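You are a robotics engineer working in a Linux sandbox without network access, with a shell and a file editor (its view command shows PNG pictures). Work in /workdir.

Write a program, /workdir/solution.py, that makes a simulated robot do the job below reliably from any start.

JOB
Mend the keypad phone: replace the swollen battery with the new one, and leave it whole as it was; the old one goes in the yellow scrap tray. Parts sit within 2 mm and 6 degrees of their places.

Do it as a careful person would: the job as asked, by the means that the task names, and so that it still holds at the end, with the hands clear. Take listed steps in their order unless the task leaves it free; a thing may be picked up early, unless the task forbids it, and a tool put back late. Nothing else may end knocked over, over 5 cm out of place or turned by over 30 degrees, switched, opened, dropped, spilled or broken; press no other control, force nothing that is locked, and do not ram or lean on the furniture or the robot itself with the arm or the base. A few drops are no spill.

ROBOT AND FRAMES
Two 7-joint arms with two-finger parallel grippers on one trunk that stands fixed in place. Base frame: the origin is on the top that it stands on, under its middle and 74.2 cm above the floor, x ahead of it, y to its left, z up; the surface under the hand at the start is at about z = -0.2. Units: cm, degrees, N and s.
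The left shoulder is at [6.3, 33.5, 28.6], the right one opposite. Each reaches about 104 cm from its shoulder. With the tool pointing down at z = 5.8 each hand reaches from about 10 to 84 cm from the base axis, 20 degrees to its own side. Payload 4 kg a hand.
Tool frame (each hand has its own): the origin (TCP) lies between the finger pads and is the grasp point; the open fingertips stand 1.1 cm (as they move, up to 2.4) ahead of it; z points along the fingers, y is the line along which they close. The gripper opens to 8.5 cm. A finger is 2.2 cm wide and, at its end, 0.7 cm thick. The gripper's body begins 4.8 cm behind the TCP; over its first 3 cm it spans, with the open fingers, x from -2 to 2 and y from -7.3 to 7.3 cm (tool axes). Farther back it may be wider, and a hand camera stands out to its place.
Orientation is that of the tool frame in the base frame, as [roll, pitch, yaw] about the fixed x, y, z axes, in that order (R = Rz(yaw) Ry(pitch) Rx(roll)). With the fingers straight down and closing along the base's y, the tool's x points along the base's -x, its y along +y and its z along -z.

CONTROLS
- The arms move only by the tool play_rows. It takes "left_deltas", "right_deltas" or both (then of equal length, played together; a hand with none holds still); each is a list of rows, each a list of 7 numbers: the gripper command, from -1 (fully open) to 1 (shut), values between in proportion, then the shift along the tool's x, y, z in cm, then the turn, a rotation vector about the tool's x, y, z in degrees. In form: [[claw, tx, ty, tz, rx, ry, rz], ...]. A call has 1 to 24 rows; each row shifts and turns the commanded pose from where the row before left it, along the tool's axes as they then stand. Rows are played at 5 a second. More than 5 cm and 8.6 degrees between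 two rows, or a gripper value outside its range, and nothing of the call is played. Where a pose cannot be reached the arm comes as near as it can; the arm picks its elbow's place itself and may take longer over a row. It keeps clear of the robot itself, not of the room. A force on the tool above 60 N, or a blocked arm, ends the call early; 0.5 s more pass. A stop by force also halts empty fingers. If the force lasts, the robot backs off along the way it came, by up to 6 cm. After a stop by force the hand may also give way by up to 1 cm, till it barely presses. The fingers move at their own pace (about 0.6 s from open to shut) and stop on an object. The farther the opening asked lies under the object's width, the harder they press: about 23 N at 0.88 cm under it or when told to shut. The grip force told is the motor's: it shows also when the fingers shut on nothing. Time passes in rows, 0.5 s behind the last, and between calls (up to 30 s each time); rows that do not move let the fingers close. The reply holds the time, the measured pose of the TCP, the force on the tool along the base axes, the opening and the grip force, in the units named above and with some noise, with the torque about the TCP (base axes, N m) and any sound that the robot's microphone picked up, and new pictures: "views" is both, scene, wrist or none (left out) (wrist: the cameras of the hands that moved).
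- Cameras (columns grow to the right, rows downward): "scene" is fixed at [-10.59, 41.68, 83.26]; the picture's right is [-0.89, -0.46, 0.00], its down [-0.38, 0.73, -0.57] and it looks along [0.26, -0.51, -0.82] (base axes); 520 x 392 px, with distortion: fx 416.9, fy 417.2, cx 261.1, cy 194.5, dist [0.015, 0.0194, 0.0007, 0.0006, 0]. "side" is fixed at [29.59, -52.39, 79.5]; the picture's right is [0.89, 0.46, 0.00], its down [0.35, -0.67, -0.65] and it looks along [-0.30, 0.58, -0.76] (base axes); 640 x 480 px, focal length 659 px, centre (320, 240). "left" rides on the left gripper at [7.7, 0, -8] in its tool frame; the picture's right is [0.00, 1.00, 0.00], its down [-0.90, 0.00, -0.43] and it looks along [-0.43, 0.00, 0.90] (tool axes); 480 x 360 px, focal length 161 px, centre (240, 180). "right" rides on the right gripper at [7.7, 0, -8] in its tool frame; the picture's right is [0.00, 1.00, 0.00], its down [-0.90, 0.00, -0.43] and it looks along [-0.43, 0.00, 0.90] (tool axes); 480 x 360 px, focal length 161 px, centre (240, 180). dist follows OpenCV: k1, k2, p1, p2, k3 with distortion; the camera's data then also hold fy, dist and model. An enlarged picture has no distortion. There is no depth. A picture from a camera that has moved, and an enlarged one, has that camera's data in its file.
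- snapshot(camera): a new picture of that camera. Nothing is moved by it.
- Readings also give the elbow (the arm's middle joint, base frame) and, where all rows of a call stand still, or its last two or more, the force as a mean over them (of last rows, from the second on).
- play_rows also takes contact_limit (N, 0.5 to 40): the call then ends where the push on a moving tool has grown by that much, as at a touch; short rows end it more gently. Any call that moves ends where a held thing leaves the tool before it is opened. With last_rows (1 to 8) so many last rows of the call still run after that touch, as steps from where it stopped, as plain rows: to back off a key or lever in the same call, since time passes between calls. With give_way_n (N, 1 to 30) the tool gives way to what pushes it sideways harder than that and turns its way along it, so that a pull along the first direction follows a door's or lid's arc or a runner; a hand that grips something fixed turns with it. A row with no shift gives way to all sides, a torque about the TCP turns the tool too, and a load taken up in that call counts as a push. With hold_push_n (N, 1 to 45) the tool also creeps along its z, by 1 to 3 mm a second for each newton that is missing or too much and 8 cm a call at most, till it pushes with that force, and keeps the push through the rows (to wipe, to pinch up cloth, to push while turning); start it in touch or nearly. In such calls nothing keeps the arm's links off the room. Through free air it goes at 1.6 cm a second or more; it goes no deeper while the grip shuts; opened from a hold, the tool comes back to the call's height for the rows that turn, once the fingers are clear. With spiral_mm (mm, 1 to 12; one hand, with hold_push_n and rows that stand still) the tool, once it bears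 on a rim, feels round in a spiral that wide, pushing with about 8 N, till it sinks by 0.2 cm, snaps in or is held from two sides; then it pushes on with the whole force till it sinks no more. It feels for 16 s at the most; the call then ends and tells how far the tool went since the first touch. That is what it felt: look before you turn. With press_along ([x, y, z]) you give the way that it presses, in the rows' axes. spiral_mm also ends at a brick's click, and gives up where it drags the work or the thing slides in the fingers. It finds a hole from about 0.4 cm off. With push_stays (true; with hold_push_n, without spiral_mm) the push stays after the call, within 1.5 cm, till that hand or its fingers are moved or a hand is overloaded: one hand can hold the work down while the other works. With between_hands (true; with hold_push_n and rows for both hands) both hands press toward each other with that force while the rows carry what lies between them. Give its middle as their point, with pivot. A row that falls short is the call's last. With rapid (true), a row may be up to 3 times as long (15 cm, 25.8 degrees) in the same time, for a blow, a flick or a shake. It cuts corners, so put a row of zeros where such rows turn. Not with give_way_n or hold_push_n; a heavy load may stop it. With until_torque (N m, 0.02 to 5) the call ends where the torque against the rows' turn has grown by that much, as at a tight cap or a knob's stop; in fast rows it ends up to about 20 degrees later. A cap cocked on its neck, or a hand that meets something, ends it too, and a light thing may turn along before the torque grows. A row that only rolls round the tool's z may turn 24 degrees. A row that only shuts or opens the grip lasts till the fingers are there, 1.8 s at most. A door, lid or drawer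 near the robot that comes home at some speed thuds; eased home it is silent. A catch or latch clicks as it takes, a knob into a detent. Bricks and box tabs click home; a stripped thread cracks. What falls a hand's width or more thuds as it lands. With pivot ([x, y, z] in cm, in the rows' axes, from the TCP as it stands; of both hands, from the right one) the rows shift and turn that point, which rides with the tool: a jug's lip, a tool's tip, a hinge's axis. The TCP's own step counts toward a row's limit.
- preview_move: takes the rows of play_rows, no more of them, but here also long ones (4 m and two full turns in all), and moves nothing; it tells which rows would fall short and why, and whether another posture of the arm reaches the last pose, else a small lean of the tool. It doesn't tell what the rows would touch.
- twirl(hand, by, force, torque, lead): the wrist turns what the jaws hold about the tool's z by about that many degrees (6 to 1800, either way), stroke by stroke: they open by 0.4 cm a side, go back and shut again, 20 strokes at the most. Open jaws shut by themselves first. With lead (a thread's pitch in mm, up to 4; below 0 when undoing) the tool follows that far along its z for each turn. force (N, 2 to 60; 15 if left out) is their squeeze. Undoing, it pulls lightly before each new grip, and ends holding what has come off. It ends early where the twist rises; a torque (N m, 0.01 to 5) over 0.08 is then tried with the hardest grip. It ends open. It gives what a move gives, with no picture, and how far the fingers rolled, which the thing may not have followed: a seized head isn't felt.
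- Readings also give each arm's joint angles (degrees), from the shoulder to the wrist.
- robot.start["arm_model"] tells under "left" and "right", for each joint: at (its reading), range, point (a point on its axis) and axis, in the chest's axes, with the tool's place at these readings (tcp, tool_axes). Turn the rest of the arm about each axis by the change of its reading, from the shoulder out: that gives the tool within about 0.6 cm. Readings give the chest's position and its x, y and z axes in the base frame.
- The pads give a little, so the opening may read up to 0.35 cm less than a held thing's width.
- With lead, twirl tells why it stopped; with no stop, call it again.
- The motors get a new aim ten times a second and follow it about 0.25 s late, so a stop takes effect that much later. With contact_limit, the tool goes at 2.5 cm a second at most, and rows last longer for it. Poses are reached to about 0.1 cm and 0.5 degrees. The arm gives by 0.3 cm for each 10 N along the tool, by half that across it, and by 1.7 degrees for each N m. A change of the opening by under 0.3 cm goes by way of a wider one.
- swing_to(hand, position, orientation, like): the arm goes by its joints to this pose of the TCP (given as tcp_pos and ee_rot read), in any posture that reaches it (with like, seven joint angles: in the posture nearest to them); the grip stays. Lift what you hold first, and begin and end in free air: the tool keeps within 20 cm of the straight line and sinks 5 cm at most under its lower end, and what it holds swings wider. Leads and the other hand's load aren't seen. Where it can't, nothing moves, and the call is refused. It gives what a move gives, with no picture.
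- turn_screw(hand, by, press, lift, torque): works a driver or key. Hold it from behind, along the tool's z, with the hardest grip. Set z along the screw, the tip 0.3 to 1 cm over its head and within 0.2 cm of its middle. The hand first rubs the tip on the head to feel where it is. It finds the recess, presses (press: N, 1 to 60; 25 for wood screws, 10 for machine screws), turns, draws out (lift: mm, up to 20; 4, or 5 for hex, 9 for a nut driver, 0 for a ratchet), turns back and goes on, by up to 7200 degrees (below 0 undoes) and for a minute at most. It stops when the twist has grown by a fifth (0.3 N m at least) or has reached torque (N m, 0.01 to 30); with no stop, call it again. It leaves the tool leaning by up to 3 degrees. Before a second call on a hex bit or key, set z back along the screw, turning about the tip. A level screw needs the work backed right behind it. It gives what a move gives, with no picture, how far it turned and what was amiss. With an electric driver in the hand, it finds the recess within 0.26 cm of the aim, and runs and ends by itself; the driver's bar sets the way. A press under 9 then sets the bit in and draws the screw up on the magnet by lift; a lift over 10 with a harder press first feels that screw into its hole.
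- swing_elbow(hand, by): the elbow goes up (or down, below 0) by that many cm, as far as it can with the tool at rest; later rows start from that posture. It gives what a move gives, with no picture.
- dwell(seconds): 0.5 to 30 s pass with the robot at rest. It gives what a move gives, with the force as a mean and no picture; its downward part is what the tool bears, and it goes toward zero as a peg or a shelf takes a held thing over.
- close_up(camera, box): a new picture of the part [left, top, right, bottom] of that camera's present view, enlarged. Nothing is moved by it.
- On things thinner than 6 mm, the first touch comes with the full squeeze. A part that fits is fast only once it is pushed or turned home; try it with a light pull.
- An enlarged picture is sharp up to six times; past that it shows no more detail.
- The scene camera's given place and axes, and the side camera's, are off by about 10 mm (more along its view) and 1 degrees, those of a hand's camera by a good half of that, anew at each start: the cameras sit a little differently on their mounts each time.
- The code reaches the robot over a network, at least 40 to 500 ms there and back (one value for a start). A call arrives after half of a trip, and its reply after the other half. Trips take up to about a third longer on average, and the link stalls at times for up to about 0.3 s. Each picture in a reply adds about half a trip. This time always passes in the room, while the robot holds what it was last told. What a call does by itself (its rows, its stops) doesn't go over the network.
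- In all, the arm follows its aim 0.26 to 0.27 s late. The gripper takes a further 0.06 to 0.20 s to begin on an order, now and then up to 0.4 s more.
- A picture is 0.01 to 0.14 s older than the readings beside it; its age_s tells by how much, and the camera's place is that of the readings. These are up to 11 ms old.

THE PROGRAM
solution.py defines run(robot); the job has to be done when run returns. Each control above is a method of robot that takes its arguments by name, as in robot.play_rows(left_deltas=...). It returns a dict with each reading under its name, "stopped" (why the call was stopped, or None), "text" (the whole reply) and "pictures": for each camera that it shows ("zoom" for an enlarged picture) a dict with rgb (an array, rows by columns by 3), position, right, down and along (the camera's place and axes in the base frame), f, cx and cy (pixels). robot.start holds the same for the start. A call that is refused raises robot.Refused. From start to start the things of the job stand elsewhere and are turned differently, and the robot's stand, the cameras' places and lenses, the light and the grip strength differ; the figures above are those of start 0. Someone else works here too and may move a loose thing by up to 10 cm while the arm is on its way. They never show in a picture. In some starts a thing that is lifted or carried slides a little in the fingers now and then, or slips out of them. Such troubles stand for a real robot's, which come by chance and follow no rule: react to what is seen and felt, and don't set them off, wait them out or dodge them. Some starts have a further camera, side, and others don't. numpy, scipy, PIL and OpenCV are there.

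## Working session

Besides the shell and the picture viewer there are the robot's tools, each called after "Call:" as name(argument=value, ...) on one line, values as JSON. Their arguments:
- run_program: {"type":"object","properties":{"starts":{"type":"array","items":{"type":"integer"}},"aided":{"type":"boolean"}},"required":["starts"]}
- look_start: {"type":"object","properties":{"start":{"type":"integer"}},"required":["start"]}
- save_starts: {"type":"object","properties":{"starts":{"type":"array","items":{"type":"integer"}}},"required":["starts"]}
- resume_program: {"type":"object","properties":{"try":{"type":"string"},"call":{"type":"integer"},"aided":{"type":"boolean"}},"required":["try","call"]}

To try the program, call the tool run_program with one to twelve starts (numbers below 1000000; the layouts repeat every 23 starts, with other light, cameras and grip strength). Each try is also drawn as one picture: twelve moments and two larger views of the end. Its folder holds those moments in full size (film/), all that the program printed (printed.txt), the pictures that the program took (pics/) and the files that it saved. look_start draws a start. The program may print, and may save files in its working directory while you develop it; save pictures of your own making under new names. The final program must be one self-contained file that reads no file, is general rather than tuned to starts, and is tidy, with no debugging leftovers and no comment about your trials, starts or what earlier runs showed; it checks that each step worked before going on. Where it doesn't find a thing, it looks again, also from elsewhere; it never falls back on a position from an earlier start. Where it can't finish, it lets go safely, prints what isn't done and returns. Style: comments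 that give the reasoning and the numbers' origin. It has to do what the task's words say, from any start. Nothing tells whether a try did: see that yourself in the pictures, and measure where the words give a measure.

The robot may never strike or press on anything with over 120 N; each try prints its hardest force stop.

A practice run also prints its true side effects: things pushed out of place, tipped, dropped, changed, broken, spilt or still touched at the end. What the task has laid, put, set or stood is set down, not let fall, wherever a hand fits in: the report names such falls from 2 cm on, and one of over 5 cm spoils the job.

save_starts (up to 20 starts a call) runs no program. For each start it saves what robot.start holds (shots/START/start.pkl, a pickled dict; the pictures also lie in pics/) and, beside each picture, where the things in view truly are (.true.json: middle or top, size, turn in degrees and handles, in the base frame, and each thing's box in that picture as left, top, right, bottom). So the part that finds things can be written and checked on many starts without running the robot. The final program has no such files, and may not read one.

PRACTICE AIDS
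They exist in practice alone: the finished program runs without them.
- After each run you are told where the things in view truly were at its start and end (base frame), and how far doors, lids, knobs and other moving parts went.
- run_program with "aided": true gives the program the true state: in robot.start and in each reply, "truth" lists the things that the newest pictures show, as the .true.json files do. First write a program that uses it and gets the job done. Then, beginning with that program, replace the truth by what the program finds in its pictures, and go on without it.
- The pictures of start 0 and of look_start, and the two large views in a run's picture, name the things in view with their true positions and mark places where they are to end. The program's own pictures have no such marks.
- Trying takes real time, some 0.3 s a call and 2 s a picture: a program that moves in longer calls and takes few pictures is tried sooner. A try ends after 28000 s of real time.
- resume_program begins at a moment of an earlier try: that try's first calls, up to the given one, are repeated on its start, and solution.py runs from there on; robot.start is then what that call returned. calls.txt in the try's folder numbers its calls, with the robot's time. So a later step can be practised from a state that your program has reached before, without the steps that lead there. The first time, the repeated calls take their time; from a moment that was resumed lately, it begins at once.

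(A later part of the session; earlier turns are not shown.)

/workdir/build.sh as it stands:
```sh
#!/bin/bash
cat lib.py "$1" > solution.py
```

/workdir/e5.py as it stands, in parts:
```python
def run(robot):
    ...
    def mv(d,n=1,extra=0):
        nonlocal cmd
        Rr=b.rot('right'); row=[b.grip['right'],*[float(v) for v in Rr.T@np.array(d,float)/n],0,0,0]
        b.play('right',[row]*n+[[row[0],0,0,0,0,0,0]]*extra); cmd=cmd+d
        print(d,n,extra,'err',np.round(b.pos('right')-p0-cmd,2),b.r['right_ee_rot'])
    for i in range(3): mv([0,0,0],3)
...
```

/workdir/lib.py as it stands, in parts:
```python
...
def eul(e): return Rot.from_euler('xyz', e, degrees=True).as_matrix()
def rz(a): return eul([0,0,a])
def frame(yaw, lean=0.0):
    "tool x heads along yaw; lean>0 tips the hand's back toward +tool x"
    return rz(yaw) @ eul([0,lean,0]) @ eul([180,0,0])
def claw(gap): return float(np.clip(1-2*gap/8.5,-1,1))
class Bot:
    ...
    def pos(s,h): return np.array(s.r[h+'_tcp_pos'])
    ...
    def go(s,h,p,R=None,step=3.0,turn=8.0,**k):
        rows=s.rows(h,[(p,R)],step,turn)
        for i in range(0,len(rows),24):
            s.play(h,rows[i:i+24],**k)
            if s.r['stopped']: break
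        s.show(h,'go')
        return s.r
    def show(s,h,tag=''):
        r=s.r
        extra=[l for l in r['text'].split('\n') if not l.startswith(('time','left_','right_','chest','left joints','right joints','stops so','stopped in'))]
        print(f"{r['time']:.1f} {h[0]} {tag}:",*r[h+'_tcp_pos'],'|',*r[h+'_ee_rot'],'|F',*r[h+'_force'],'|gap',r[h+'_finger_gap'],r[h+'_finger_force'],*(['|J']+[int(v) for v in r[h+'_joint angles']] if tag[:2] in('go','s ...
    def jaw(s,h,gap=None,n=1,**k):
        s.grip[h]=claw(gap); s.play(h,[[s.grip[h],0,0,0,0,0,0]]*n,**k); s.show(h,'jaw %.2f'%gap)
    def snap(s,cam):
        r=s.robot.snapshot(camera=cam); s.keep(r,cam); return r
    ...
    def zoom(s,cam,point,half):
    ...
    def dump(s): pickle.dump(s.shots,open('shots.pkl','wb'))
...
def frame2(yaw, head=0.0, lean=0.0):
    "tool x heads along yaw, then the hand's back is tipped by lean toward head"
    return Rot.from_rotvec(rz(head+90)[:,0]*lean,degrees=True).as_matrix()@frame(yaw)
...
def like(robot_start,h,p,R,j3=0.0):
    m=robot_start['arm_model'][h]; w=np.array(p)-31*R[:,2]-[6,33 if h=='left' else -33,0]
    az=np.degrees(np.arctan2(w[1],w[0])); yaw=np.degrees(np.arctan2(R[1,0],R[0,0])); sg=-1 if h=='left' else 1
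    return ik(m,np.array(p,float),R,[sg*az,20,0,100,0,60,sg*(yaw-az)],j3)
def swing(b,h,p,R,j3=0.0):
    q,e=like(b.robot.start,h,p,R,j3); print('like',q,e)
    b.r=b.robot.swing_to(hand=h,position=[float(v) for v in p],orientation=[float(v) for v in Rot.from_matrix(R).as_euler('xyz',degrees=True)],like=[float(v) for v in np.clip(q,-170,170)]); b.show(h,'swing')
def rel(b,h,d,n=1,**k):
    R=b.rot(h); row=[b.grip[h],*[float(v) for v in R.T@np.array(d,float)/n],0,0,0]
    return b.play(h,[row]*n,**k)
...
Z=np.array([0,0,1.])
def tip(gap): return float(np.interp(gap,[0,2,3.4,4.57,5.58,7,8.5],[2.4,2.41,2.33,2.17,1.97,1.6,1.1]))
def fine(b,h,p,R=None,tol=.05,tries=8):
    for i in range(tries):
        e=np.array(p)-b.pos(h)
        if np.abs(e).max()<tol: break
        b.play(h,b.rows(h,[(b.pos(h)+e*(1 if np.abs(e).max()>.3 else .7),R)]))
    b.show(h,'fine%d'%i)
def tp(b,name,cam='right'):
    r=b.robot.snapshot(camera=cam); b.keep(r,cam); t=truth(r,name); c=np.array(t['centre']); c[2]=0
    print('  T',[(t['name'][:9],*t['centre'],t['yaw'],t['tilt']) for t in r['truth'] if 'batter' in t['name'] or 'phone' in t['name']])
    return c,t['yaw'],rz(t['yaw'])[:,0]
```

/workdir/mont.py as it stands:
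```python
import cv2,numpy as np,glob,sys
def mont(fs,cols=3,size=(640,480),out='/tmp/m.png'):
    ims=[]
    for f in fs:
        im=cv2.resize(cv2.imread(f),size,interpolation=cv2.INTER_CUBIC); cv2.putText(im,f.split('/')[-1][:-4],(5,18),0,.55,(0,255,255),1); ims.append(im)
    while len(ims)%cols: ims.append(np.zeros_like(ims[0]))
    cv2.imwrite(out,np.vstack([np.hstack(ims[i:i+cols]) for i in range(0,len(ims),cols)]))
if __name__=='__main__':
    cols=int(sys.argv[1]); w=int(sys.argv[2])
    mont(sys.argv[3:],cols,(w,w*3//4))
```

View /tmp/m.png

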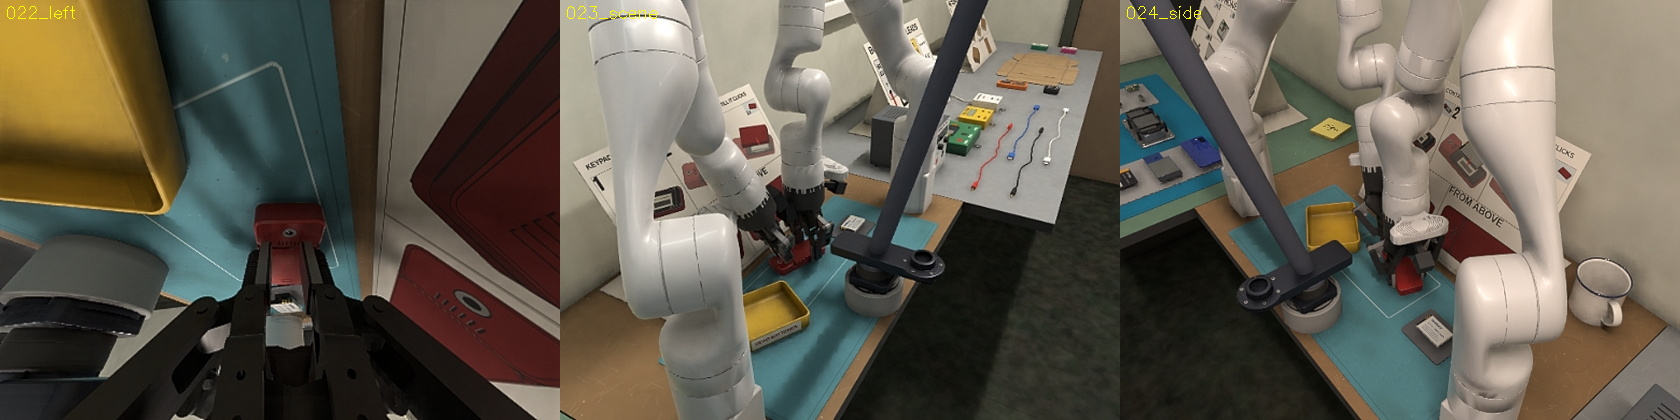

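```bash
cd /workdir; sed -n 8,16p runs/011_start2/calls.txt; cat > e8.py <<'E'
def run(robot):
    b=Bot(robot); b.show('left'); b.show('right')
    robot.close_up(camera='scene',box=[170,130,310,270])
    robot.close_up(camera='side',box=[240,190,420,340])
    robot.snapshot(camera='right')
E
./build.sh e8.py
```

```text
8 14.1 s play_rows
9 24.8 s swing_to
10 26.5 s play_rows
11 27.4 s play_rows
12 28.4 s play_rows
13 29.3 s play_rows
14 30.6 s play_rows
15 31.5 s play_rows
16 33.8 s play_rows
```

Call:
resume_program(try="runs/011_start2", call=10)

```text
start 2: the program ran to its end; ended at 27 s after 3 calls; force stops 0; side effects: none; picture: runs/012_start2/film.png
truly, at the start (base frame, cm): red keypad phone middle [17.2, -2.8, 0.9], turned -110.0 degrees; new battery middle [12.5, -17.0, 1.5], turned -90.0 degrees; battery cover middle [16.7, -4.3, 1.3], turned -110.0 degrees; scrap top [13.3, 14.0, 0.4], turned -120.0 degrees; leaflet middle [34.1, 0.0, 13.1], turned -90.0 degrees; enamel mug middle [37.0, -31.0, 3.8], turned -125.0 degrees; yellow scrap tray middle [13.3, 14.0, 1.5], turned -120.0 degrees
truly, at the end (base frame, cm): red keypad phone middle [17.2, -2.8, 0.9], turned -110.0 degrees; new battery middle [12.5, -17.0, 1.5], turned -90.0 degrees; battery cover middle [16.7, -4.3, 1.3], turned -110.0 degrees; scrap top [13.3, 14.0, 0.4], turned -120.0 degrees; leaflet middle [34.1, 0.0, 13.1], turned -90.0 degrees; yellow scrap tray middle [13.3, 14.0, 1.5], turned -120.0 degrees; enamel mug middle [37.0, -31.0, 3.8], turned -125.0 degrees
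26.2 l : 18.69 0.97 5.24 | -179.9 25.7 70.2 |F 0.0 3.3 8.2 |gap 1.81 0.0 
26.2 r : 16.54 -4.75 2.94 | 179.9 -0.2 -110.0 |F -0.6 -2.9 -6.7 |gap 5.63 0.0
```

```bash
cd /workdir; d=$(ls -d runs/* | tail -1); python3 mont.py 3 660 $(ls $d/pics/*.png | tail -n 3 )
```

```text
(no output)
```

View /tmp/m.png

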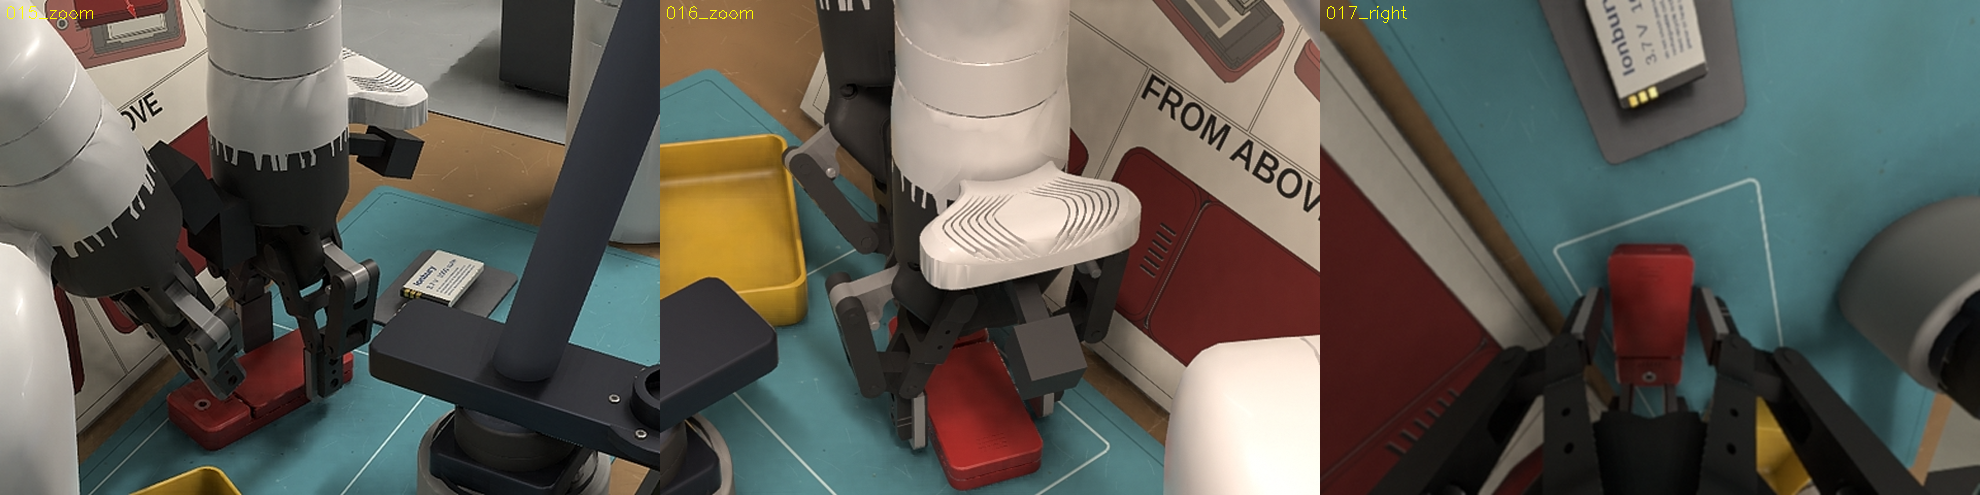

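```bash
cd /workdir; cat > e9.py <<'E'
def run(robot):
    b=Bot(robot)
    sc=robot.start['pictures']['scene']
    b.go('left',[25,24,36])
    b.go('right',[27,-10,26])
    p=np.array([22,-4,14.])
    mid=p+[6,4,8]
    v=mid-sc['position']; v/=np.linalg.norm(v)
    z=-Z-v*(-Z@v); z/=np.linalg.norm(z)
    b.jaw('right',4.6)
    for name,R in (('xz',np.array([np.cross(v,z),v,z]).T),('yz',np.array([v,np.cross(z,v),z]).T)):
        q,e=like(robot.start,'right',p,R)
        b.r=robot.swing_to(hand='right',position=list(p),orientation=[float(a) for a in Rot.from_matrix(R).as_euler('xyz',degrees=True)]); b.show('right','swing')
        b.zoom('scene',p-R[:,2]*9,18)
    b.dump()
E
./build.sh e9.py
```

```text
(no output)
```

Call:
run_program(starts=[1])

```text
start 1: the program ran to its end; ended at 12 s after 7 calls; force stops 0; side effects: none; picture: runs/013_start1/film.png
truly, at the start (base frame, cm): red keypad phone middle [13.4, 0.2, 0.9], turned -90.0 degrees; new battery middle [12.5, -17.0, 1.5], turned -90.0 degrees; battery cover middle [13.4, -1.4, 1.3], turned -90.0 degrees; scrap top [10.1, 16.2, 0.4], turned -61.0 degrees; enamel mug middle [37.0, -31.0, 3.8], turned -125.0 degrees; leaflet middle [33.8, 3.9, 13.1], turned -90.0 degrees; yellow scrap tray middle [10.1, 16.2, 1.5], turned -61.0 degrees
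truly, at the end (base frame, cm): red keypad phone middle [13.4, 0.2, 0.9], turned -90.0 degrees; new battery middle [12.5, -17.0, 1.5], turned -90.0 degrees; battery cover middle [13.4, -1.4, 1.3], turned -90.0 degrees; scrap top [10.1, 16.2, 0.4], turned -61.0 degrees; leaflet middle [33.8, 3.9, 13.1], turned -90.0 degrees; yellow scrap tray middle [10.1, 16.2, 1.5], turned -61.0 degrees; enamel mug middle [37.0, -31.0, 3.8], turned -125.0 degrees; sticky notes middle [35.0, 48.0, 0.3], turned -73.0 degrees
1.7 l go: 24.92 24.02 36.11 | -179.8 0.2 -180.0 |F 0.3 0.5 1.2 |gap 8.55 0.1 |J 0 -15 -16 108 -4 86 163 
3.1 r go: 27.05 -10.08 26.05 | -179.9 0.1 -180.0 |F 0.2 0.1 0.0 |gap 8.52 0.1 |J 11 6 -39 110 4 64 127 
4.3 r jaw 4.60: 27.08 -10.1 26.06 | -180.0 0.0 -180.0 |F 0.1 -0.9 0.2 |gap 4.64 0.0 
7.6 r swing: 21.96 -3.97 14.01 | -149.3 -0.1 128.2 |F 0.5 0.2 0.1 |gap 4.58 0.0 |J 54 36 1 96 -8 76 79 
12.1 r swing: 21.94 -4.02 14.04 | 180.0 30.9 38.3 |F -0.2 0.0 -0.6 |gap 4.58 0.1 |J 78 41 39 97 -25 83 10
```

```bash
cd /workdir; d=$(ls -d runs/* | tail -1); cat > /tmp/r.py <<E
import pickle,sys; sys.path.insert(0,'/workdir')
from lib import *
S=pickle.load(open('$d/shots.pkl','rb')); out=[]
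for k,s in enumerate(S):
    c=s['pic']; p=np.array(s['state']['right_tcp_pos']); R=eul(s['state']['right_ee_rot'])
    a,z=np.meshgrid(np.arange(-13,13,1/30),np.arange(-24,5,1/30))
    P=p+a[...,None]*R[:,k]+z[...,None]*R[:,2]-c['position']
    u=c['cx']+c['f']*(P@c['right'])/(P@c['along']); v=c['cy']+c['f']*(P@c['down'])/(P@c['along'])
    im=cv2.remap(c['rgb'],u.astype('f4'),v.astype('f4'),cv2.INTER_CUBIC)[...,::-1].copy()
    im=(255*(im/255)**.6).astype('u1')
    for g in range(-12,13,2): cv2.line(im,((g+13)*30,0),((g+13)*30,im.shape[0]),(0,200,0),1); cv2.putText(im,str(g),((g+13)*30,12),0,.45,(0,0,255))
    for g in range(-24,5,2): cv2.line(im,(0,(g+24)*30),(im.shape[1],(g+24)*30),(0,200,0),1); cv2.putText(im,str(g),(0,(g+24)*30),0,.45,(0,0,255))
    out.append(im)
cv2.imwrite('/tmp/m.png',np.hstack(out))
E
python3 /tmp/r.py
```

```text
(no output)
```

View /tmp/m.png

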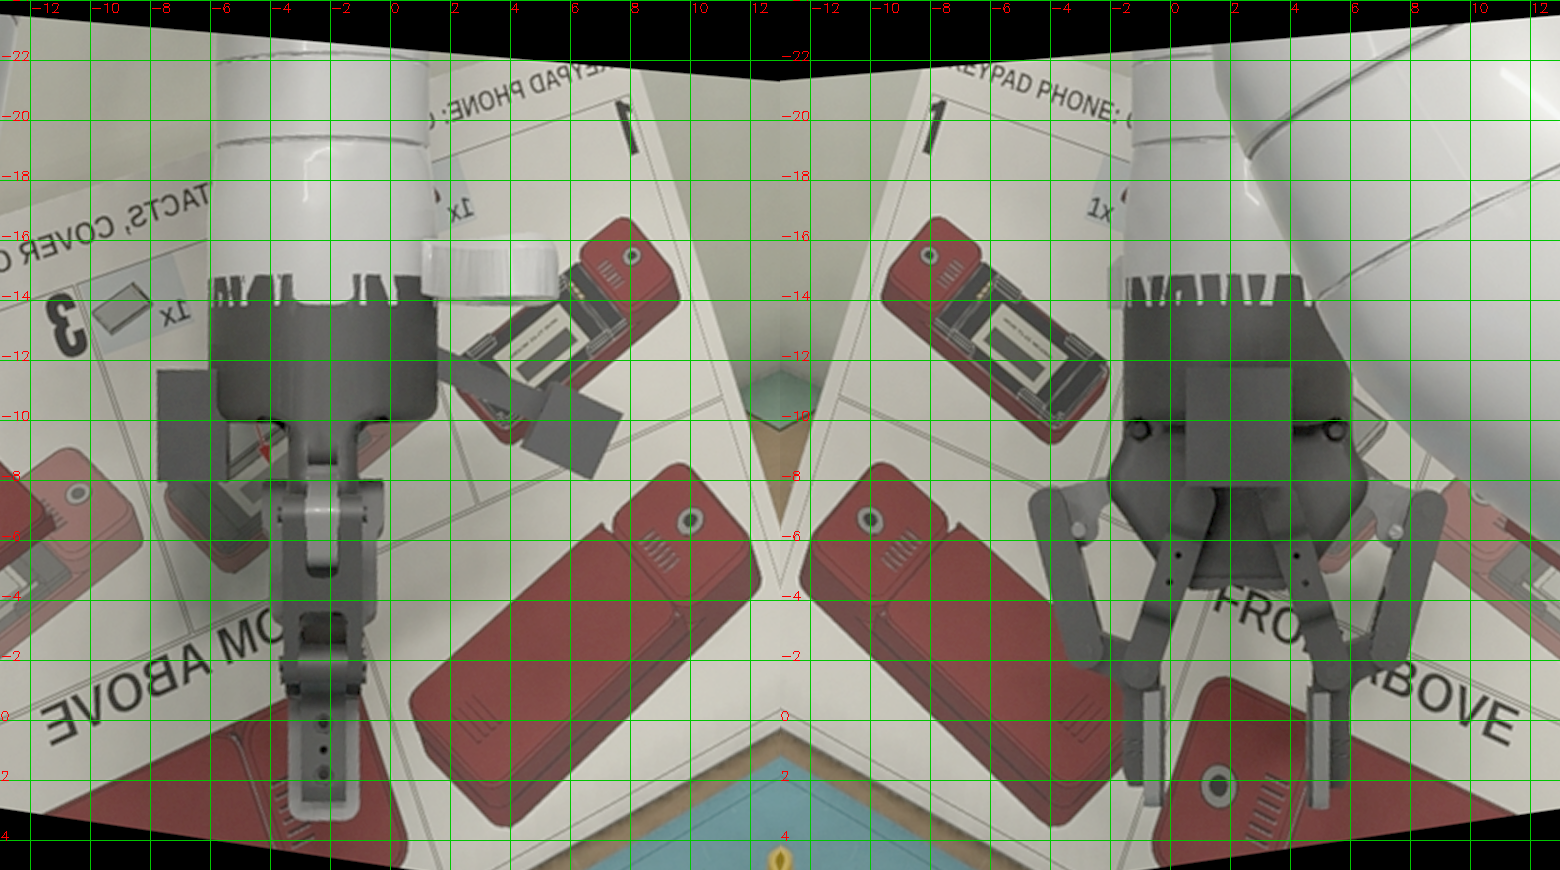

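```bash
cd /workdir; cat > geo.py <<'E'
from lib import *
import pickle, itertools
st=pickle.load(open('shots/1/start.pkl','rb'))
def boxes(gap):
    h=gap/2; t=tip(gap); k=6.3+.15*gap; out=[]
    for s in(1,-1):
        out+= [[(-1.1,s*h,t-4),(1.1,s*(h+1.3),t-.6)],[(-1.1,s*h,t-1),(1.1,s*(h+.7),t)],[(-1.5,s*h,t-6.2),(1.5,s*(h+3.5),t-4.2)],[(-1.3,s*2,-8.6),(1.3,s*k,t-6.2)]]
    out+=[[(-2,-4.3,-10.7),(2,4.3,-4.8)],[(-5.7,-1.8,-12.5),(-3.2,1.8,-8.6)],[(3.5,-1.4,-13),(10,1.4,-8)],[(3,-4.6,-17.2),(7.9,4.6,-14.5)]]
    return np.sort(np.array(out,float),axis=1)
def cloud(gap):
    pts=[]
    for lo,hi in boxes(gap):
        g=[np.linspace(a,c,max(2,int((c-a)/1.2)+2)) for a,c in zip(lo,hi)]
        pts.append(np.array(list(itertools.product(*g))))
    a=np.linspace(0,2*np.pi,20,endpoint=False)
    for z in np.arange(-10.6,-31,-2): pts.append(np.c_[3.85*np.cos(a),3.85*np.sin(a),0*a+z])
    return np.vstack(pts)
def dbox(P,lo,hi):
    d=np.maximum(lo-P,P-hi); return np.linalg.norm(np.maximum(d,0),axis=-1)+np.minimum(d.max(-1),0)
def dhand(P,p,R,gap):
    Q=(P-p)@R; d=np.min([dbox(Q,lo,hi) for lo,hi in boxes(gap)],axis=0)
    rr=np.hypot(Q[:,0],Q[:,1])-3.85; zz=Q[:,2]+10.6
    return np.minimum(d,np.hypot(np.maximum(rr,0),np.maximum(zz,0))+np.minimum(np.maximum(rr,zz),0))
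def room(P):
    return dict(plate=dbox(P,np.array([-11,-2.8,7]),np.array([8.3,2.8,9.8])).min(),
      ped=np.maximum(np.hypot(P[:,0],P[:,1])-5.3,P[:,2]-8).min(),
      leaf=((22.8-P[:,0])*.82+P[:,2]*.574).min(),
      tray=dbox(P,np.array([-5,6.5,0]),np.array([21,27,3])).min())
if __name__=='__main__':
  res=[]
  for yaw in(-110,-120,-130):
   for cx,cy in((17,-4),(17,-2),(17,0),(16,-4)):
    c=np.array([cx,cy,0.]); ax=rz(yaw)[:,0]; R=frame(yaw); pr=c+ax*2.2+Z*3.2
    CR=cloud(5.6)@R.T+pr; rr=room(CR); qr,_=like(st,'right',pr,R,-10)
    best=[]
    for dh in(-40,-20,0,20):
     for lean in(25,32,40,48):
      for roll in range(-180,180,20):
        g=0.0
        L=frame2(yaw+180+dh+roll,yaw+180+dh,lean)
        cs=np.array([[sx*1.1,sy*(g/2+.7),2.4] for sx in(1,-1) for sy in(1,-1)])@L.T
        pl=c-ax*3.6+Z*1.7-cs[cs[:,2].argmin()]
        CL=cloud(g)@L.T+pl; hi=CL[CL[:,2]>3.5]
        hh=min(dhand(hi,pr,R,5.6).min(),dhand(hi,pr+Z*1.5,R,4.6).min())
        rm=room(CL); rm['tray']=room(CL[np.linalg.norm(CL-pl,axis=1)>4])['tray']
        m=min(hh,*rm.values())
        if m>0.8:
            q,e=like(st,'left',pl,L)
            if q[3]<140 and abs(q[6])<160: best.append((round(m,1),round(hh,1),dh,lean,roll,q.astype(int)))
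    best.sort(key=lambda t:-t[0]); print(yaw,cx,cy,'R',{k:round(float(v),1) for k,v in rr.items()},qr.astype(int))
    for t in best[:3]: print('     ',*t)
E
time python3 geo.py
```

```text
-110 17 -4 R {'plate': 1.4, 'ped': 4.9, 'leaf': 3.0, 'tray': 9.3} [ 61  31  -9 135  21  14 159]
-110 17 -2 R {'plate': 0.8, 'ped': 4.2, 'leaf': 3.0, 'tray': 7.4} [ 62  32  -9 132  18  16 160]
-110 17 0 R {'plate': 0.8, 'ped': 3.8, 'leaf': 3.0, 'tray': 5.6} [ 63  33  -9 128  16  19 161]
-110 16 -4 R {'plate': 0.6, 'ped': 4.0, 'leaf': 3.8, 'tray': 9.3} [ 63  31  -9 136  21  13 156]
-120 17 -4 R {'plate': 1.0, 'ped': 4.4, 'leaf': 3.3, 'tray': 8.3} [ 62  31  -9 135  21  14 148]
      1.0 1.1 0 40 140 [  34   42    0  138  -96   40 -138]
-120 17 -2 R {'plate': 0.8, 'ped': 3.9, 'leaf': 3.3, 'tray': 6.4} [ 63  32  -9 132  18  16 150]
-120 17 0 R {'plate': 0.8, 'ped': 3.8, 'leaf': 3.3, 'tray': 4.6} [ 64  33  -9 128  16  19 150]
-120 16 -4 R {'plate': 0.2, 'ped': 3.5, 'leaf': 4.2, 'tray': 8.3} [ 63  31  -9 136  21  14 146]
      1.0 1.1 0 40 140 [  36   42    0  139  -99   40 -135]
-130 17 -4 R {'plate': 1.0, 'ped': 4.2, 'leaf': 3.8, 'tray': 7.4} [ 62  31  -9 135  21  14 138]
-130 17 -2 R {'plate': 1.0, 'ped': 4.0, 'leaf': 3.8, 'tray': 5.5} [ 64  32  -9 131  18  16 139]
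-130 17 0 R {'plate': 1.0, 'ped': 4.2, 'leaf': 3.8, 'tray': 3.9} [ 65  33  -9 128  16  19 140]
-130 16 -4 R {'plate': -0.0, 'ped': 3.2, 'leaf': 4.6, 'tray': 7.4} [ 64  31  -9 135  21  14 135]
      1.0 1.1 0 40 140 [  35   42    0  132  -80   40 -147]
real	0m38.698s
user	0m38.635s
sys	0m0.132s
```

```bash
cd /workdir; cat > opt.py <<'E'
from geo import *
import sys
C56=cloud(5.6); C0=cloud(0)
def ev(v,grip,holdat,verbose=False):
    cx,cy,yaw,dh,lean,roll=v
    c=np.array([cx,cy,0.]); ax=rz(yaw)[:,0]; R=frame(yaw); pr=c+ax*grip+Z*3.2
    rr=room(C56@R.T+pr)
    L=frame2(yaw+180+dh+roll,yaw+180+dh,lean)
    cs=np.array([[sx*1.1,sy*.7,2.4] for sx in(1,-1) for sy in(1,-1)])@L.T
    pl=c-ax*holdat+Z*1.7-cs[cs[:,2].argmin()]
    CL=C0@L.T+pl; hi=CL[np.linalg.norm(CL-pl,axis=1)>4]
    hh=min(dhand(hi,pr,R,5.6).min(),dhand(hi,pr+Z*1.5,R,4.6).min())
    rm=room(hi)
    wl=np.linalg.norm(pl-31*L[:,2]-[6,33.3,28.6]); wr=np.linalg.norm(pr-31*R[:,2]-[6,-33.3,28.6])
    m=[hh,*rm.values(),*rr.values(),wl-25.5,wr-27,(-108-yaw)/4]
    if verbose: print(np.round(v,1),'hh %.1f'%hh,{k:round(float(x),1) for k,x in rm.items()},{k:round(float(x),1) for k,x in rr.items()},like(st,'left',pl,L)[0].astype(int),like(st,'right',pr,R,-10)[0].astype(int))
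    return min(m)
rng=np.random.default_rng(0)
for roll in(0,60,130,-130,-60):
    v=np.array([18,-4,-120,0,38,roll],float); f=ev(v,3,3.9); s=np.array([1,1.5,6,10,4,10])
    for i in range(700):
        w=v+s*rng.normal(size=6)*(1 if i<300 else .3); g=ev(w,3,3.9)
        if g>f: v,f=w,g
    print(round(f,2),end=' '); ev(v,3,3.9,True)
E
time python3 opt.py
```

```text
1.41 [  16.9   -4.5 -113.9   -3.7   33.4    4.2] hh 1.6 {'plate': 4.7, 'ped': 8.0, 'leaf': 1.6, 'tray': 2.8} {'plate': 1.4, 'ped': 4.8, 'leaf': 3.4, 'tray': 10.1} [  41   38    0  139 -101   33   -7] [ 61  30  -9 137  23  12 152]
1.28 [  16.9   -4.5 -115.    -1.5   36.1    6.7] hh 2.0 {'plate': 4.8, 'ped': 8.1, 'leaf': 1.4, 'tray': 2.1} {'plate': 1.4, 'ped': 4.8, 'leaf': 3.5, 'tray': 10.0} [  39   40    0  140 -104   36   -5] [ 61  30  -9 137  23  12 151]
1.51 [  17.9   -3.8 -115.3    0.1   36.4  142.6] hh 1.5 {'plate': 6.9, 'ped': 7.6, 'leaf': 1.5, 'tray': 1.6} {'plate': 2.0, 'ped': 5.4, 'leaf': 2.7, 'tray': 9.3} [  36   40    0  140 -102   36 -141] [ 60  31  -9 136  21  14 154]
0.83 [  16.8   -4.9 -125.5   17.2   30.9 -149.8] hh 0.8 {'plate': 5.0, 'ped': 8.0, 'leaf': 1.1, 'tray': 5.4} {'plate': 1.0, 'ped': 4.2, 'leaf': 4.2, 'tray': 9.3} [  47   36    0  140 -114   29  144] [ 62  30  -9 138  24  12 139]
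0.65 [  14.8   -4.5 -111.5  -22.1   41.4 -118.6] hh 0.7 {'plate': 5.1, 'ped': 8.1, 'leaf': 0.9, 'tray': 3.3} {'plate': 0.7, 'ped': 3.0, 'leaf': 5.1, 'tray': 10.4} [ 36  44   0 131 -78  42 112] [ 65  30  -9 139  25  11 149]
real	0m31.422s
user	0m31.143s
sys	0m0.175s
```

```bash
cd /workdir; cat > e10.py <<'E'
def run(robot):
    b=Bot(robot)
    c,yaw,ax=tp(b,'red keypad phone','scene')
    R=frame(yaw)
    b.go('right',[27,-14,30]); 
    swing(b,'right',[19,-5,15],R,-20)
    b.jaw('right',5.6)
    b.go('right',c+ax*1.8+Z*5,R); fine(b,'right',c+ax*1.8+Z*2.6,R,.1)
    b.jaw('right',3.6,2); rel(b,'right',[0,0,.5])
    c=np.array([17,-4.3,0]); yaw=-114; ax=rz(yaw)[:,0]; R=frame(yaw)
    b.go('right',c+ax*1.8+Z*3.1,R); b.go('right',c+ax*1.8+Z*2,R,step=.1,contact_limit=3)
    b.jaw('right',5.6)
    c,yaw,ax=tp(b,'red keypad phone')
    fine(b,'right',c+ax*3+Z*3.25,R,.1)
    b.jaw('left',0.3)
    L=frame(yaw+180,33)
    corner=np.array([1.1,0,2.4]); 
    hold=c-ax*3.3+Z*1.7-L@corner
    b.go('left',[27,14,28])
    swing(b,'left',hold+Z*8-ax*4,L)
    b.go('left',hold+Z*.6,L); fine(b,'left',hold+Z*.4,L,.1)
    b.go('left',hold-Z*.6,L,step=.1,contact_limit=3)
    rel(b,'left',[0,0,-.1]); b.show('left','press')
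    b.jaw('right',3.6,2); tp(b,'red keypad phone'); b.snap('left'); 
    robot.close_up(camera='scene',box=[170,130,310,270])
    for i in range(10):
        rel(b,'right',[0,0,.06]); b.show('right','pull %s'%b.r['left_force'])
    b.go('right',c+ax*3+Z*4.8,R); tp(b,'red keypad phone')
    b.dump()
E
./build.sh e10.py
```

```text
(no output)
```

Call:
run_program(starts=[2], aided=true)

```text
start 2: the program ran to its end; ended at 52 s after 36 calls; force stops 0; side effects: kp door is still touched; picture: runs/014_start2/film.png
truly, at the start (base frame, cm): red keypad phone middle [17.2, -2.8, 0.9], turned -110.0 degrees; new battery middle [12.5, -17.0, 1.5], turned -90.0 degrees; battery cover middle [16.7, -4.3, 1.3], turned -110.0 degrees; scrap top [13.3, 14.0, 0.4], turned -120.0 degrees; leaflet middle [34.1, 0.0, 13.1], turned -90.0 degrees; enamel mug middle [37.0, -31.0, 3.8], turned -125.0 degrees; yellow scrap tray middle [13.3, 14.0, 1.5], turned -120.0 degrees
truly, at the end (base frame, cm): red keypad phone middle [16.6, -4.3, 0.9], turned -112.0 degrees; new battery middle [12.5, -17.0, 1.5], turned -90.0 degrees; battery cover middle [16.2, -6.1, 2.6], turned -114.0 degrees; swollen battery middle [16.0, -5.6, 1.2], turned -112.0 degrees; scrap top [13.3, 14.0, 0.4], turned -120.0 degrees; leaflet middle [34.1, 0.0, 13.1], turned -90.0 degrees; yellow scrap tray middle [13.3, 14.0, 1.5], turned -120.0 degrees; enamel mug middle [37.0, -31.0, 3.8], turned -125.0 degrees; bench supply middle [12.9, -51.5, 6.6], turned -90.0 degrees
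 0), ('battery c', 16.4, -5.8, 1.3, -115.0, 0)]
19.1 r fine1: 15.71 -7.08 3.28 | -179.8 0.3 -114.0 |F 0.8 0.8 -0.3 |gap 5.63 0.0 
20.8 l jaw 0.30: 37.08 6.36 26.91 | 180.0 0.0 180.0 |F -0.3 0.7 0.4 |gap 0.25 0.0 
22.6 l go: 26.91 13.96 28.03 | -179.9 0.2 -180.0 |F 0.0 0.2 0.7 |gap 0.25 0.0 |J 31 -1 -10 112 0 68 138 
like [ 35.088  21.37   -0.    138.456 -69.57   34.903 -36.403] 0.0038775219964514674
32.3 l swing: 20.26 2.61 12.27 | 180.0 32.9 64.8 |F -0.7 1.3 -0.2 |gap 0.25 0.1 |J 35 21 0 138 -69 35 -36 
33.8 l go: 18.53 -1.05 5.04 | 180.0 33.0 65.2 |F 0.7 0.1 -0.2 |gap 0.25 0.1 |J 41 36 -3 139 -104 30 -5 
34.7 l fine1: 18.53 -1.11 4.68 | -180.0 32.9 65.2 |F -0.1 1.1 0.4 |gap 0.25 0.1 
36.6 l go: 18.6 -1.13 4.33 | 180.0 33.0 65.2 |F -0.2 -0.2 -0.4 |gap 0.25 0.1 |J 41 38 -2 139 -106 31 -3 stopped in row 6 (left hand): the force on the tool changed by as much as was asked; the commanded pose now lies on the row's line, as far along as th
37.5 l press: 18.61 -1.15 4.32 | 179.9 33.1 65.1 |F 0.6 -0.4 2.4 |gap 0.25 0.1 
38.9 r jaw 3.60: 15.72 -7.06 3.28 | -179.7 0.2 -114.0 |F 1.0 -0.5 -0.1 |gap 4.58 28.9 
  T [('red keypa', 17.0, -4.4, 0.8, -114.0, 0), ('new batte', 12.5, -17.0, 1.5, -90.0, 0), ('battery c', 16.3, -5.8, 1.3, -115.0, 0)]
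40.7 r pull [0.2, 0.0, 3.5]: 15.72 -7.05 3.28 | -179.7 0.3 -113.9 |F -1.0 0.1 0.5 |gap 4.58 29.8 
41.6 r pull [-0.8, 0.0, 3.0]: 15.72 -7.06 3.3 | -179.7 0.1 -113.9 |F 0.6 0.7 0.5 |gap 4.58 29.3 
43.3 r pull [0.4, -2.4, 4.8]: 15.72 -7.07 3.36 | -179.8 -0.2 -113.9 |F -0.7 1.1 -2.9 |gap 4.58 28.8 
44.2 r pull [0.5, -1.3, 4.1]: 15.74 -7.06 3.39 | -179.8 -0.2 -113.9 |F -1.4 1.4 -4.8 |gap 4.58 28.8 
45.2 r pull [1.8, -0.8, 4.8]: 15.73 -7.04 3.48 | -179.9 -0.4 -113.8 |F -1.5 -0.2 -5.9 |gap 4.58 29.3 
46.1 r pull [0.3, 0.2, 5.4]: 15.67 -7.02 3.49 | -179.8 -0.3 -113.9 |F -0.5 0.4 -5.5 |gap 4.58 29.3 
47.9 r pull [1.0, 0.5, 4.2]: 15.75 -7.11 3.76 | -179.8 0.3 -114.0 |F -0.1 -0.2 1.3 |gap 4.58 29.4  heard: pop
48.8 r pull [-0.4, -0.9, 2.3]: 15.74 -7.1 3.76 | -179.8 0.3 -113.9 |F -0.2 0.3 1.0 |gap 4.58 29.4 
49.8 r pull [0.7, 3.3, 9.5]: 15.7 -7.06 3.78 | -179.8 0.3 -114.0 |F -0.4 -1.0 -0.7 |gap 4.58 28.9 
50.7 r pull [0.3, 1.3, 4.7]: 15.7 -7.09 3.81 | -179.8 0.2 -114.0 |F -0.2 0.2 -1.1 |gap 4.58 29.0 
51.6 r go: 15.65 -7.34 4.58 | -180.0 -0.9 -113.9 |F -0.6 -1.0 -5.4 |gap 4.58 29.4 |J 54 29 -19 136 30 18 146 
  T [('red keypa', 16.6, -4.3, 0.9, -112.0, 0), ('new batte', 12.5, -17.0, 1.5, -90.0, 0), ('battery c', 16.2, -6.1, 2.6, -114.0, 3)]
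```

```bash
cd /workdir; d=$(ls -d runs/* | tail -1); echo $d; sed -n 8,22p $d/printed.txt | cut -c1-170; tail -n 2 $d/calls.txt;  python3 mont.py 3 500 $(ls $d/pics/*.png | tail -n 3)
```

```text
runs/014_start2
12.7 r jaw 3.60: 16.62 -4.46 2.6 | 179.9 0.0 -109.6 |F 0.8 -0.7 0.2 |gap 4.59 29.5 
14.6 r go: 16.35 -5.99 3.14 | -179.7 0.3 -114.0 |F 0.5 -1.3 -0.8 |gap 4.59 29.8 |J 58 32 -14 135 32 15 144 
16.8 r go: 16.27 -5.94 2.62 | -179.8 0.2 -114.0 |F -0.7 -0.6 -0.6 |gap 4.59 29.6 |J 58 33 -13 135 32 14 143 stopped in row 7 (right hand): the force on the tool changed b
17.9 r jaw 5.60: 16.29 -5.94 2.61 | 179.9 -0.2 -114.0 |F 0.4 0.1 -0.3 |gap 5.63 0.1 
  T [('red keypa', 17.0, -4.4, 0.9, -115.0, 0), ('new batte', 12.5, -17.0, 1.5, -90.0, 0), ('battery c', 16.4, -5.8, 1.3, -115.0, 0)]
19.1 r fine1: 15.71 -7.08 3.28 | -179.8 0.3 -114.0 |F 0.8 0.8 -0.3 |gap 5.63 0.0 
20.8 l jaw 0.30: 37.08 6.36 26.91 | 180.0 0.0 180.0 |F -0.3 0.7 0.4 |gap 0.25 0.0 
22.6 l go: 26.91 13.96 28.03 | -179.9 0.2 -180.0 |F 0.0 0.2 0.7 |gap 0.25 0.0 |J 31 -1 -10 112 0 68 138 
like [ 35.088  21.37   -0.    138.456 -69.57   34.903 -36.403] 0.0038775219964514674
32.3 l swing: 20.26 2.61 12.27 | 180.0 32.9 64.8 |F -0.7 1.3 -0.2 |gap 0.25 0.1 |J 35 21 0 138 -69 35 -36 
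33.8 l go: 18.53 -1.05 5.04 | 180.0 33.0 65.2 |F 0.7 0.1 -0.2 |gap 0.25 0.1 |J 41 36 -3 139 -104 30 -5 
34.7 l fine1: 18.53 -1.11 4.68 | -180.0 32.9 65.2 |F -0.1 1.1 0.4 |gap 0.25 0.1 
36.6 l go: 18.6 -1.13 4.33 | 180.0 33.0 65.2 |F -0.2 -0.2 -0.4 |gap 0.25 0.1 |J 41 38 -2 139 -106 31 -3 stopped in row 6 (left hand): the force on the tool changed by as 
37.5 l press: 18.61 -1.15 4.32 | 179.9 33.1 65.1 |F 0.6 -0.4 2.4 |gap 0.25 0.1 
38.9 r jaw 3.60: 15.72 -7.06 3.28 | -179.7 0.2 -114.0 |F 1.0 -0.5 -0.1 |gap 4.58 28.9 
35 51.6 s play_rows
36 51.8 s snapshot
```

View /tmp/m.png

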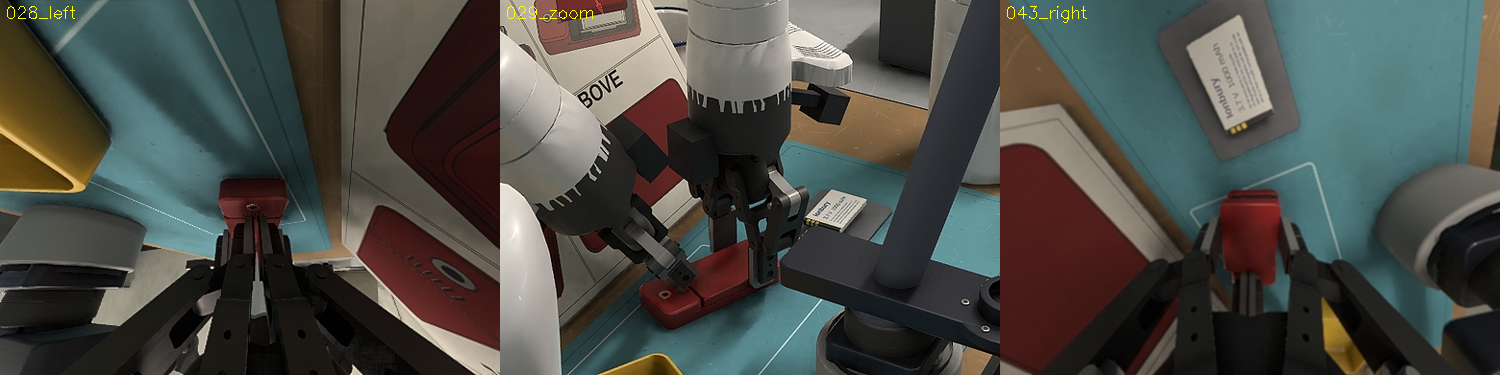

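```bash
cd /workdir; sed -n 29,33p runs/014_start2/calls.txt; cat >> lib.py <<'E'
def path(b,h,p,yaw0,yaw1,lean0=0,lean1=0,**k):
    n=max(1,int(abs(yaw1-yaw0)/60)+1); p0=b.pos(h)
    for i in range(1,n+1):
        t=i/n; b.go(h,p0+(np.array(p)-p0)*t,frame(yaw0+(yaw1-yaw0)*t,lean0+(lean1-lean0)*t),**k)
E
cat > e11.py <<'E'
def run(robot):
    b=Bot(robot); b.grip['right']=claw(3.6); b.grip['left']=claw(.3)
    ax=rz(-114)[:,0]
    b.go('left',b.pos('left')-ax*2+Z*2); b.go('left',[24,14,22])
    path(b,'left',[27,30,28],66,-20,33,0)
    b.go('right',b.pos('right')+Z*3.2)
    path(b,'right',[16,24.5,7],-114,-175)
    b.go('right',[16,24.5,2.8]); b.go('right',[16,24.5,1.5],step=.1,contact_limit=3)
    b.jaw('right',5.6); b.go('right',[16,24.5,8]); tp(b,'battery cover'); b.zoom('right',[16,24.5,.5],7)
    path(b,'right',[16.5,-5.5,7],-175,-114); b.jaw('right',4.4)
    c,yaw,ax=tp(b,'swollen battery'); R=frame(yaw)
    fine(b,'right',c+Z*4.2,R,.08); b.go('right',c+Z*2.8,R,step=.1,contact_limit=3); rel(b,'right',[0,0,.1])
    b.jaw('right',2.5,2); 
    for i in range(5):
        rel(b,'right',[0,0,.1]); b.show('right','pull')
    rel(b,'right',[0,0,1]); tp(b,'swollen battery')
    b.dump()
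E
./build.sh e11.py
```

```text
29 45.2 s play_rows
30 46.1 s play_rows
31 47.9 s play_rows
32 48.8 s play_rows
33 49.8 s play_rows
```

Call:
resume_program(try="runs/014_start2", call=31, aided=true)

```text
start 2: the program ran to its end; ended at 85 s after 30 calls; force stops 0; side effects: kp old is still touched; picture: runs/015_start2/film.png
truly, at the start (base frame, cm): red keypad phone middle [17.2, -2.8, 0.9], turned -110.0 degrees; new battery middle [12.5, -17.0, 1.5], turned -90.0 degrees; battery cover middle [16.7, -4.3, 1.3], turned -110.0 degrees; scrap top [13.3, 14.0, 0.4], turned -120.0 degrees; leaflet middle [34.1, 0.0, 13.1], turned -90.0 degrees; enamel mug middle [37.0, -31.0, 3.8], turned -125.0 degrees; yellow scrap tray middle [13.3, 14.0, 1.5], turned -120.0 degrees
truly, at the end (base frame, cm): red keypad phone middle [16.7, -4.1, 0.9], turned -112.0 degrees; new battery middle [12.5, -17.0, 1.5], turned -90.0 degrees; battery cover middle [17.5, 24.4, 0.4], turned -175.0 degrees; swollen battery middle [16.2, -5.5, 2.7], turned -112.0 degrees; scrap top [13.3, 14.0, 0.4], turned -120.0 degrees; leaflet middle [34.1, 0.0, 13.1], turned -90.0 degrees; yellow scrap tray middle [13.3, 14.0, 1.5], turned -120.0 degrees; enamel mug middle [37.0, -31.0, 3.8], turned -125.0 degrees; sticky notes middle [35.0, 48.0, 0.3], turned -73.0 degrees; back shell middle [4.2, 57.5, 1.4], turned -90.0 degrees
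 |F -0.4 -1.5 0.7 |gap 4.63 28.2 |J 76 50 -8 74 7 56 99 
59.5 r go: 15.94 24.44 3.2 | -179.9 0.2 -175.0 |F 0.2 -0.4 0.5 |gap 4.63 28.8 |J 76 53 -6 75 7 51 99  right hand out of reach, approached as far as the arm can: row 2 (row 2: the arm would meet the robot's body; short by 0.4 cm and 0.0 degrees)
61.9 r go: 16.06 24.33 2.63 | -179.9 0.3 -175.0 |F 0.2 -0.3 0.1 |gap 4.63 29.5 |J 76 54 -6 75 7 51 99 stopped in row 9 (right hand): the force on the tool changed by as much as was asked; the commanded pose now lies on the row's line, as far along as t
63.0 r jaw 5.60: 16.06 24.32 2.62 | -179.9 0.3 -175.0 |F -0.6 -0.6 -0.4 |gap 5.61 0.1 
64.1 r go: 16.01 24.4 5.91 | 180.0 0.3 -175.0 |F -0.4 0.3 0.5 |gap 5.61 0.1 |J 76 51 -7 74 7 54 99  right hand out of reach, approached as far as the arm can: row 2 (row 2: the arm would meet the other arm; short by 2.0 cm and 0.0 degrees)
  T [('red keypa', 16.7, -4.2, 0.9, -112.0, 0), ('new batte', 12.5, -17.0, 1.5, -90.0, 0), ('battery c', 17.5, 24.4, 0.4, -175.0, 0)]
66.5 r go: 16.17 9.53 6.88 | 179.8 0.0 -144.3 |F -0.4 0.2 0.0 |gap 5.61 0.0 |J 65 37 -16 106 15 38 125 
68.4 r go: 16.53 -5.61 6.82 | -179.8 -0.3 -113.9 |F -0.1 -0.2 0.0 |gap 5.61 0.0 |J 50 27 -24 132 26 25 149 
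69.5 r jaw 4.40: 16.53 -5.6 6.8 | -179.8 -0.4 -113.9 |F -0.8 -0.9 -0.5 |gap 4.41 0.1 
  T [('red keypa', 16.7, -4.2, 0.9, -112.0, 0), ('new batte', 12.5, -17.0, 1.5, -90.0, 0), ('battery c', 17.5, 24.4, 0.4, -175.0, 0), ('swollen b', 16.2, -5.5, 1.2, -112.0, 0)]
72.7 r fine3: 16.27 -5.51 4.23 | 179.8 -0.1 -111.9 |F 0.0 0.0 0.5 |gap 4.41 0.0 
76.2 r go: 16.19 -5.46 3.02 | -179.9 0.2 -111.9 |F 0.2 0.0 2.3 |gap 4.4 0.4 |J 57 32 -16 134 33 16 144 stopped in row 14 (right hand): the force on the tool changed by as much as was asked; the commanded pose now lies on the row's line, as far along as 
79.0 r jaw 2.50: 16.23 -5.45 3.25 | 180.0 0.2 -111.8 |F 0.1 -1.7 3.9 |gap 3.4 32.5 
80.0 r pull: 16.22 -5.46 3.26 | -179.9 0.2 -111.9 |F -0.5 -0.7 -0.2 |gap 3.4 32.1 
80.9 r pull: 16.23 -5.47 3.35 | -179.9 0.2 -111.8 |F -0.3 -0.2 -0.6 |gap 3.4 33.1 
81.8 r pull: 16.22 -5.47 3.43 | -179.9 0.3 -111.8 |F -1.2 0.3 -1.1 |gap 3.4 32.5 
82.7 r pull: 16.19 -5.49 3.55 | -179.9 0.2 -111.9 |F -0.3 -0.3 -0.1 |gap 3.4 32.8 
83.6 r pull: 16.22 -5.48 3.67 | -179.9 0.3 -111.9 |F 0.8 -0.1 -0.2 |gap 3.4 32.6 
  T [('red keypa', 16.7, -4.1, 0.9, -112.0, 0), ('new batte', 12.5, -17.0, 1.5, -90.0, 0), ('battery c', 17.5, 24.4, 0.4, -175.0, 0), ('swollen b', 16.2, -5.5, 2.7, -112.0, 0)]
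```

```bash
cd /workdir; d=$(ls -d runs/* | tail -1); echo $d; sed -n 1,14p $d/printed.txt | cut -c1-170; tail -n 2 $d/calls.txt;  python3 mont.py 3 500 $(ls $d/pics/*.png | tail -n 3)
```

```text
runs/015_start2
47.1 l go: 19.38 0.82 6.1 | 179.9 33.2 64.7 |F -0.2 -0.3 0.1 |gap 0.26 0.0 |J 37 34 -2 140 -96 30 -8 
49.4 l go: 23.93 13.89 21.9 | 179.8 33.1 64.8 |F -0.2 -0.2 -0.2 |gap 0.26 0.1 |J 20 4 12 131 -37 61 -48 
51.3 l go: 25.51 21.96 25.17 | 179.8 16.6 23.0 |F -0.4 -0.1 0.1 |gap 0.26 0.1 |J 23 1 8 118 -10 73 -33 
53.2 l go: 26.93 29.84 27.98 | -179.7 0.2 -20.1 |F 0.3 -0.8 0.0 |gap 0.26 0.0 |J 23 -11 11 121 2 69 7 
54.4 r go: 15.77 -7.11 6.95 | -179.9 0.0 -114.0 |F 0.5 1.7 -0.2 |gap 4.63 29.2 |J 50 25 -24 135 26 23 148 
56.3 r go: 15.79 8.9 6.96 | 179.7 0.0 -144.3 |F 0.2 -0.1 -0.3 |gap 4.63 29.0 |J 64 36 -16 107 15 37 124 
58.3 r go: 16.02 24.32 6.96 | -179.8 0.4 -175.0 |F -0.4 -1.5 0.7 |gap 4.63 28.2 |J 76 50 -8 74 7 56 99 
59.5 r go: 15.94 24.44 3.2 | -179.9 0.2 -175.0 |F 0.2 -0.4 0.5 |gap 4.63 28.8 |J 76 53 -6 75 7 51 99  right hand out of reach, approached as far as the arm can: row 2 (ro
61.9 r go: 16.06 24.33 2.63 | -179.9 0.3 -175.0 |F 0.2 -0.3 0.1 |gap 4.63 29.5 |J 76 54 -6 75 7 51 99 stopped in row 9 (right hand): the force on the tool changed by as m
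63.0 r jaw 5.60: 16.06 24.32 2.62 | -179.9 0.3 -175.0 |F -0.6 -0.6 -0.4 |gap 5.61 0.1 
64.1 r go: 16.01 24.4 5.91 | 180.0 0.3 -175.0 |F -0.4 0.3 0.5 |gap 5.61 0.1 |J 76 51 -7 74 7 54 99  right hand out of reach, approached as far as the arm can: row 2 (row 
  T [('red keypa', 16.7, -4.2, 0.9, -112.0, 0), ('new batte', 12.5, -17.0, 1.5, -90.0, 0), ('battery c', 17.5, 24.4, 0.4, -175.0, 0)]
66.5 r go: 16.17 9.53 6.88 | 179.8 0.0 -144.3 |F -0.4 0.2 0.0 |gap 5.61 0.0 |J 65 37 -16 106 15 38 125 
68.4 r go: 16.53 -5.61 6.82 | -179.8 -0.3 -113.9 |F -0.1 -0.2 0.0 |gap 5.61 0.0 |J 50 27 -24 132 26 25 149 
60 84.6 s play_rows
61 84.8 s snapshot
```

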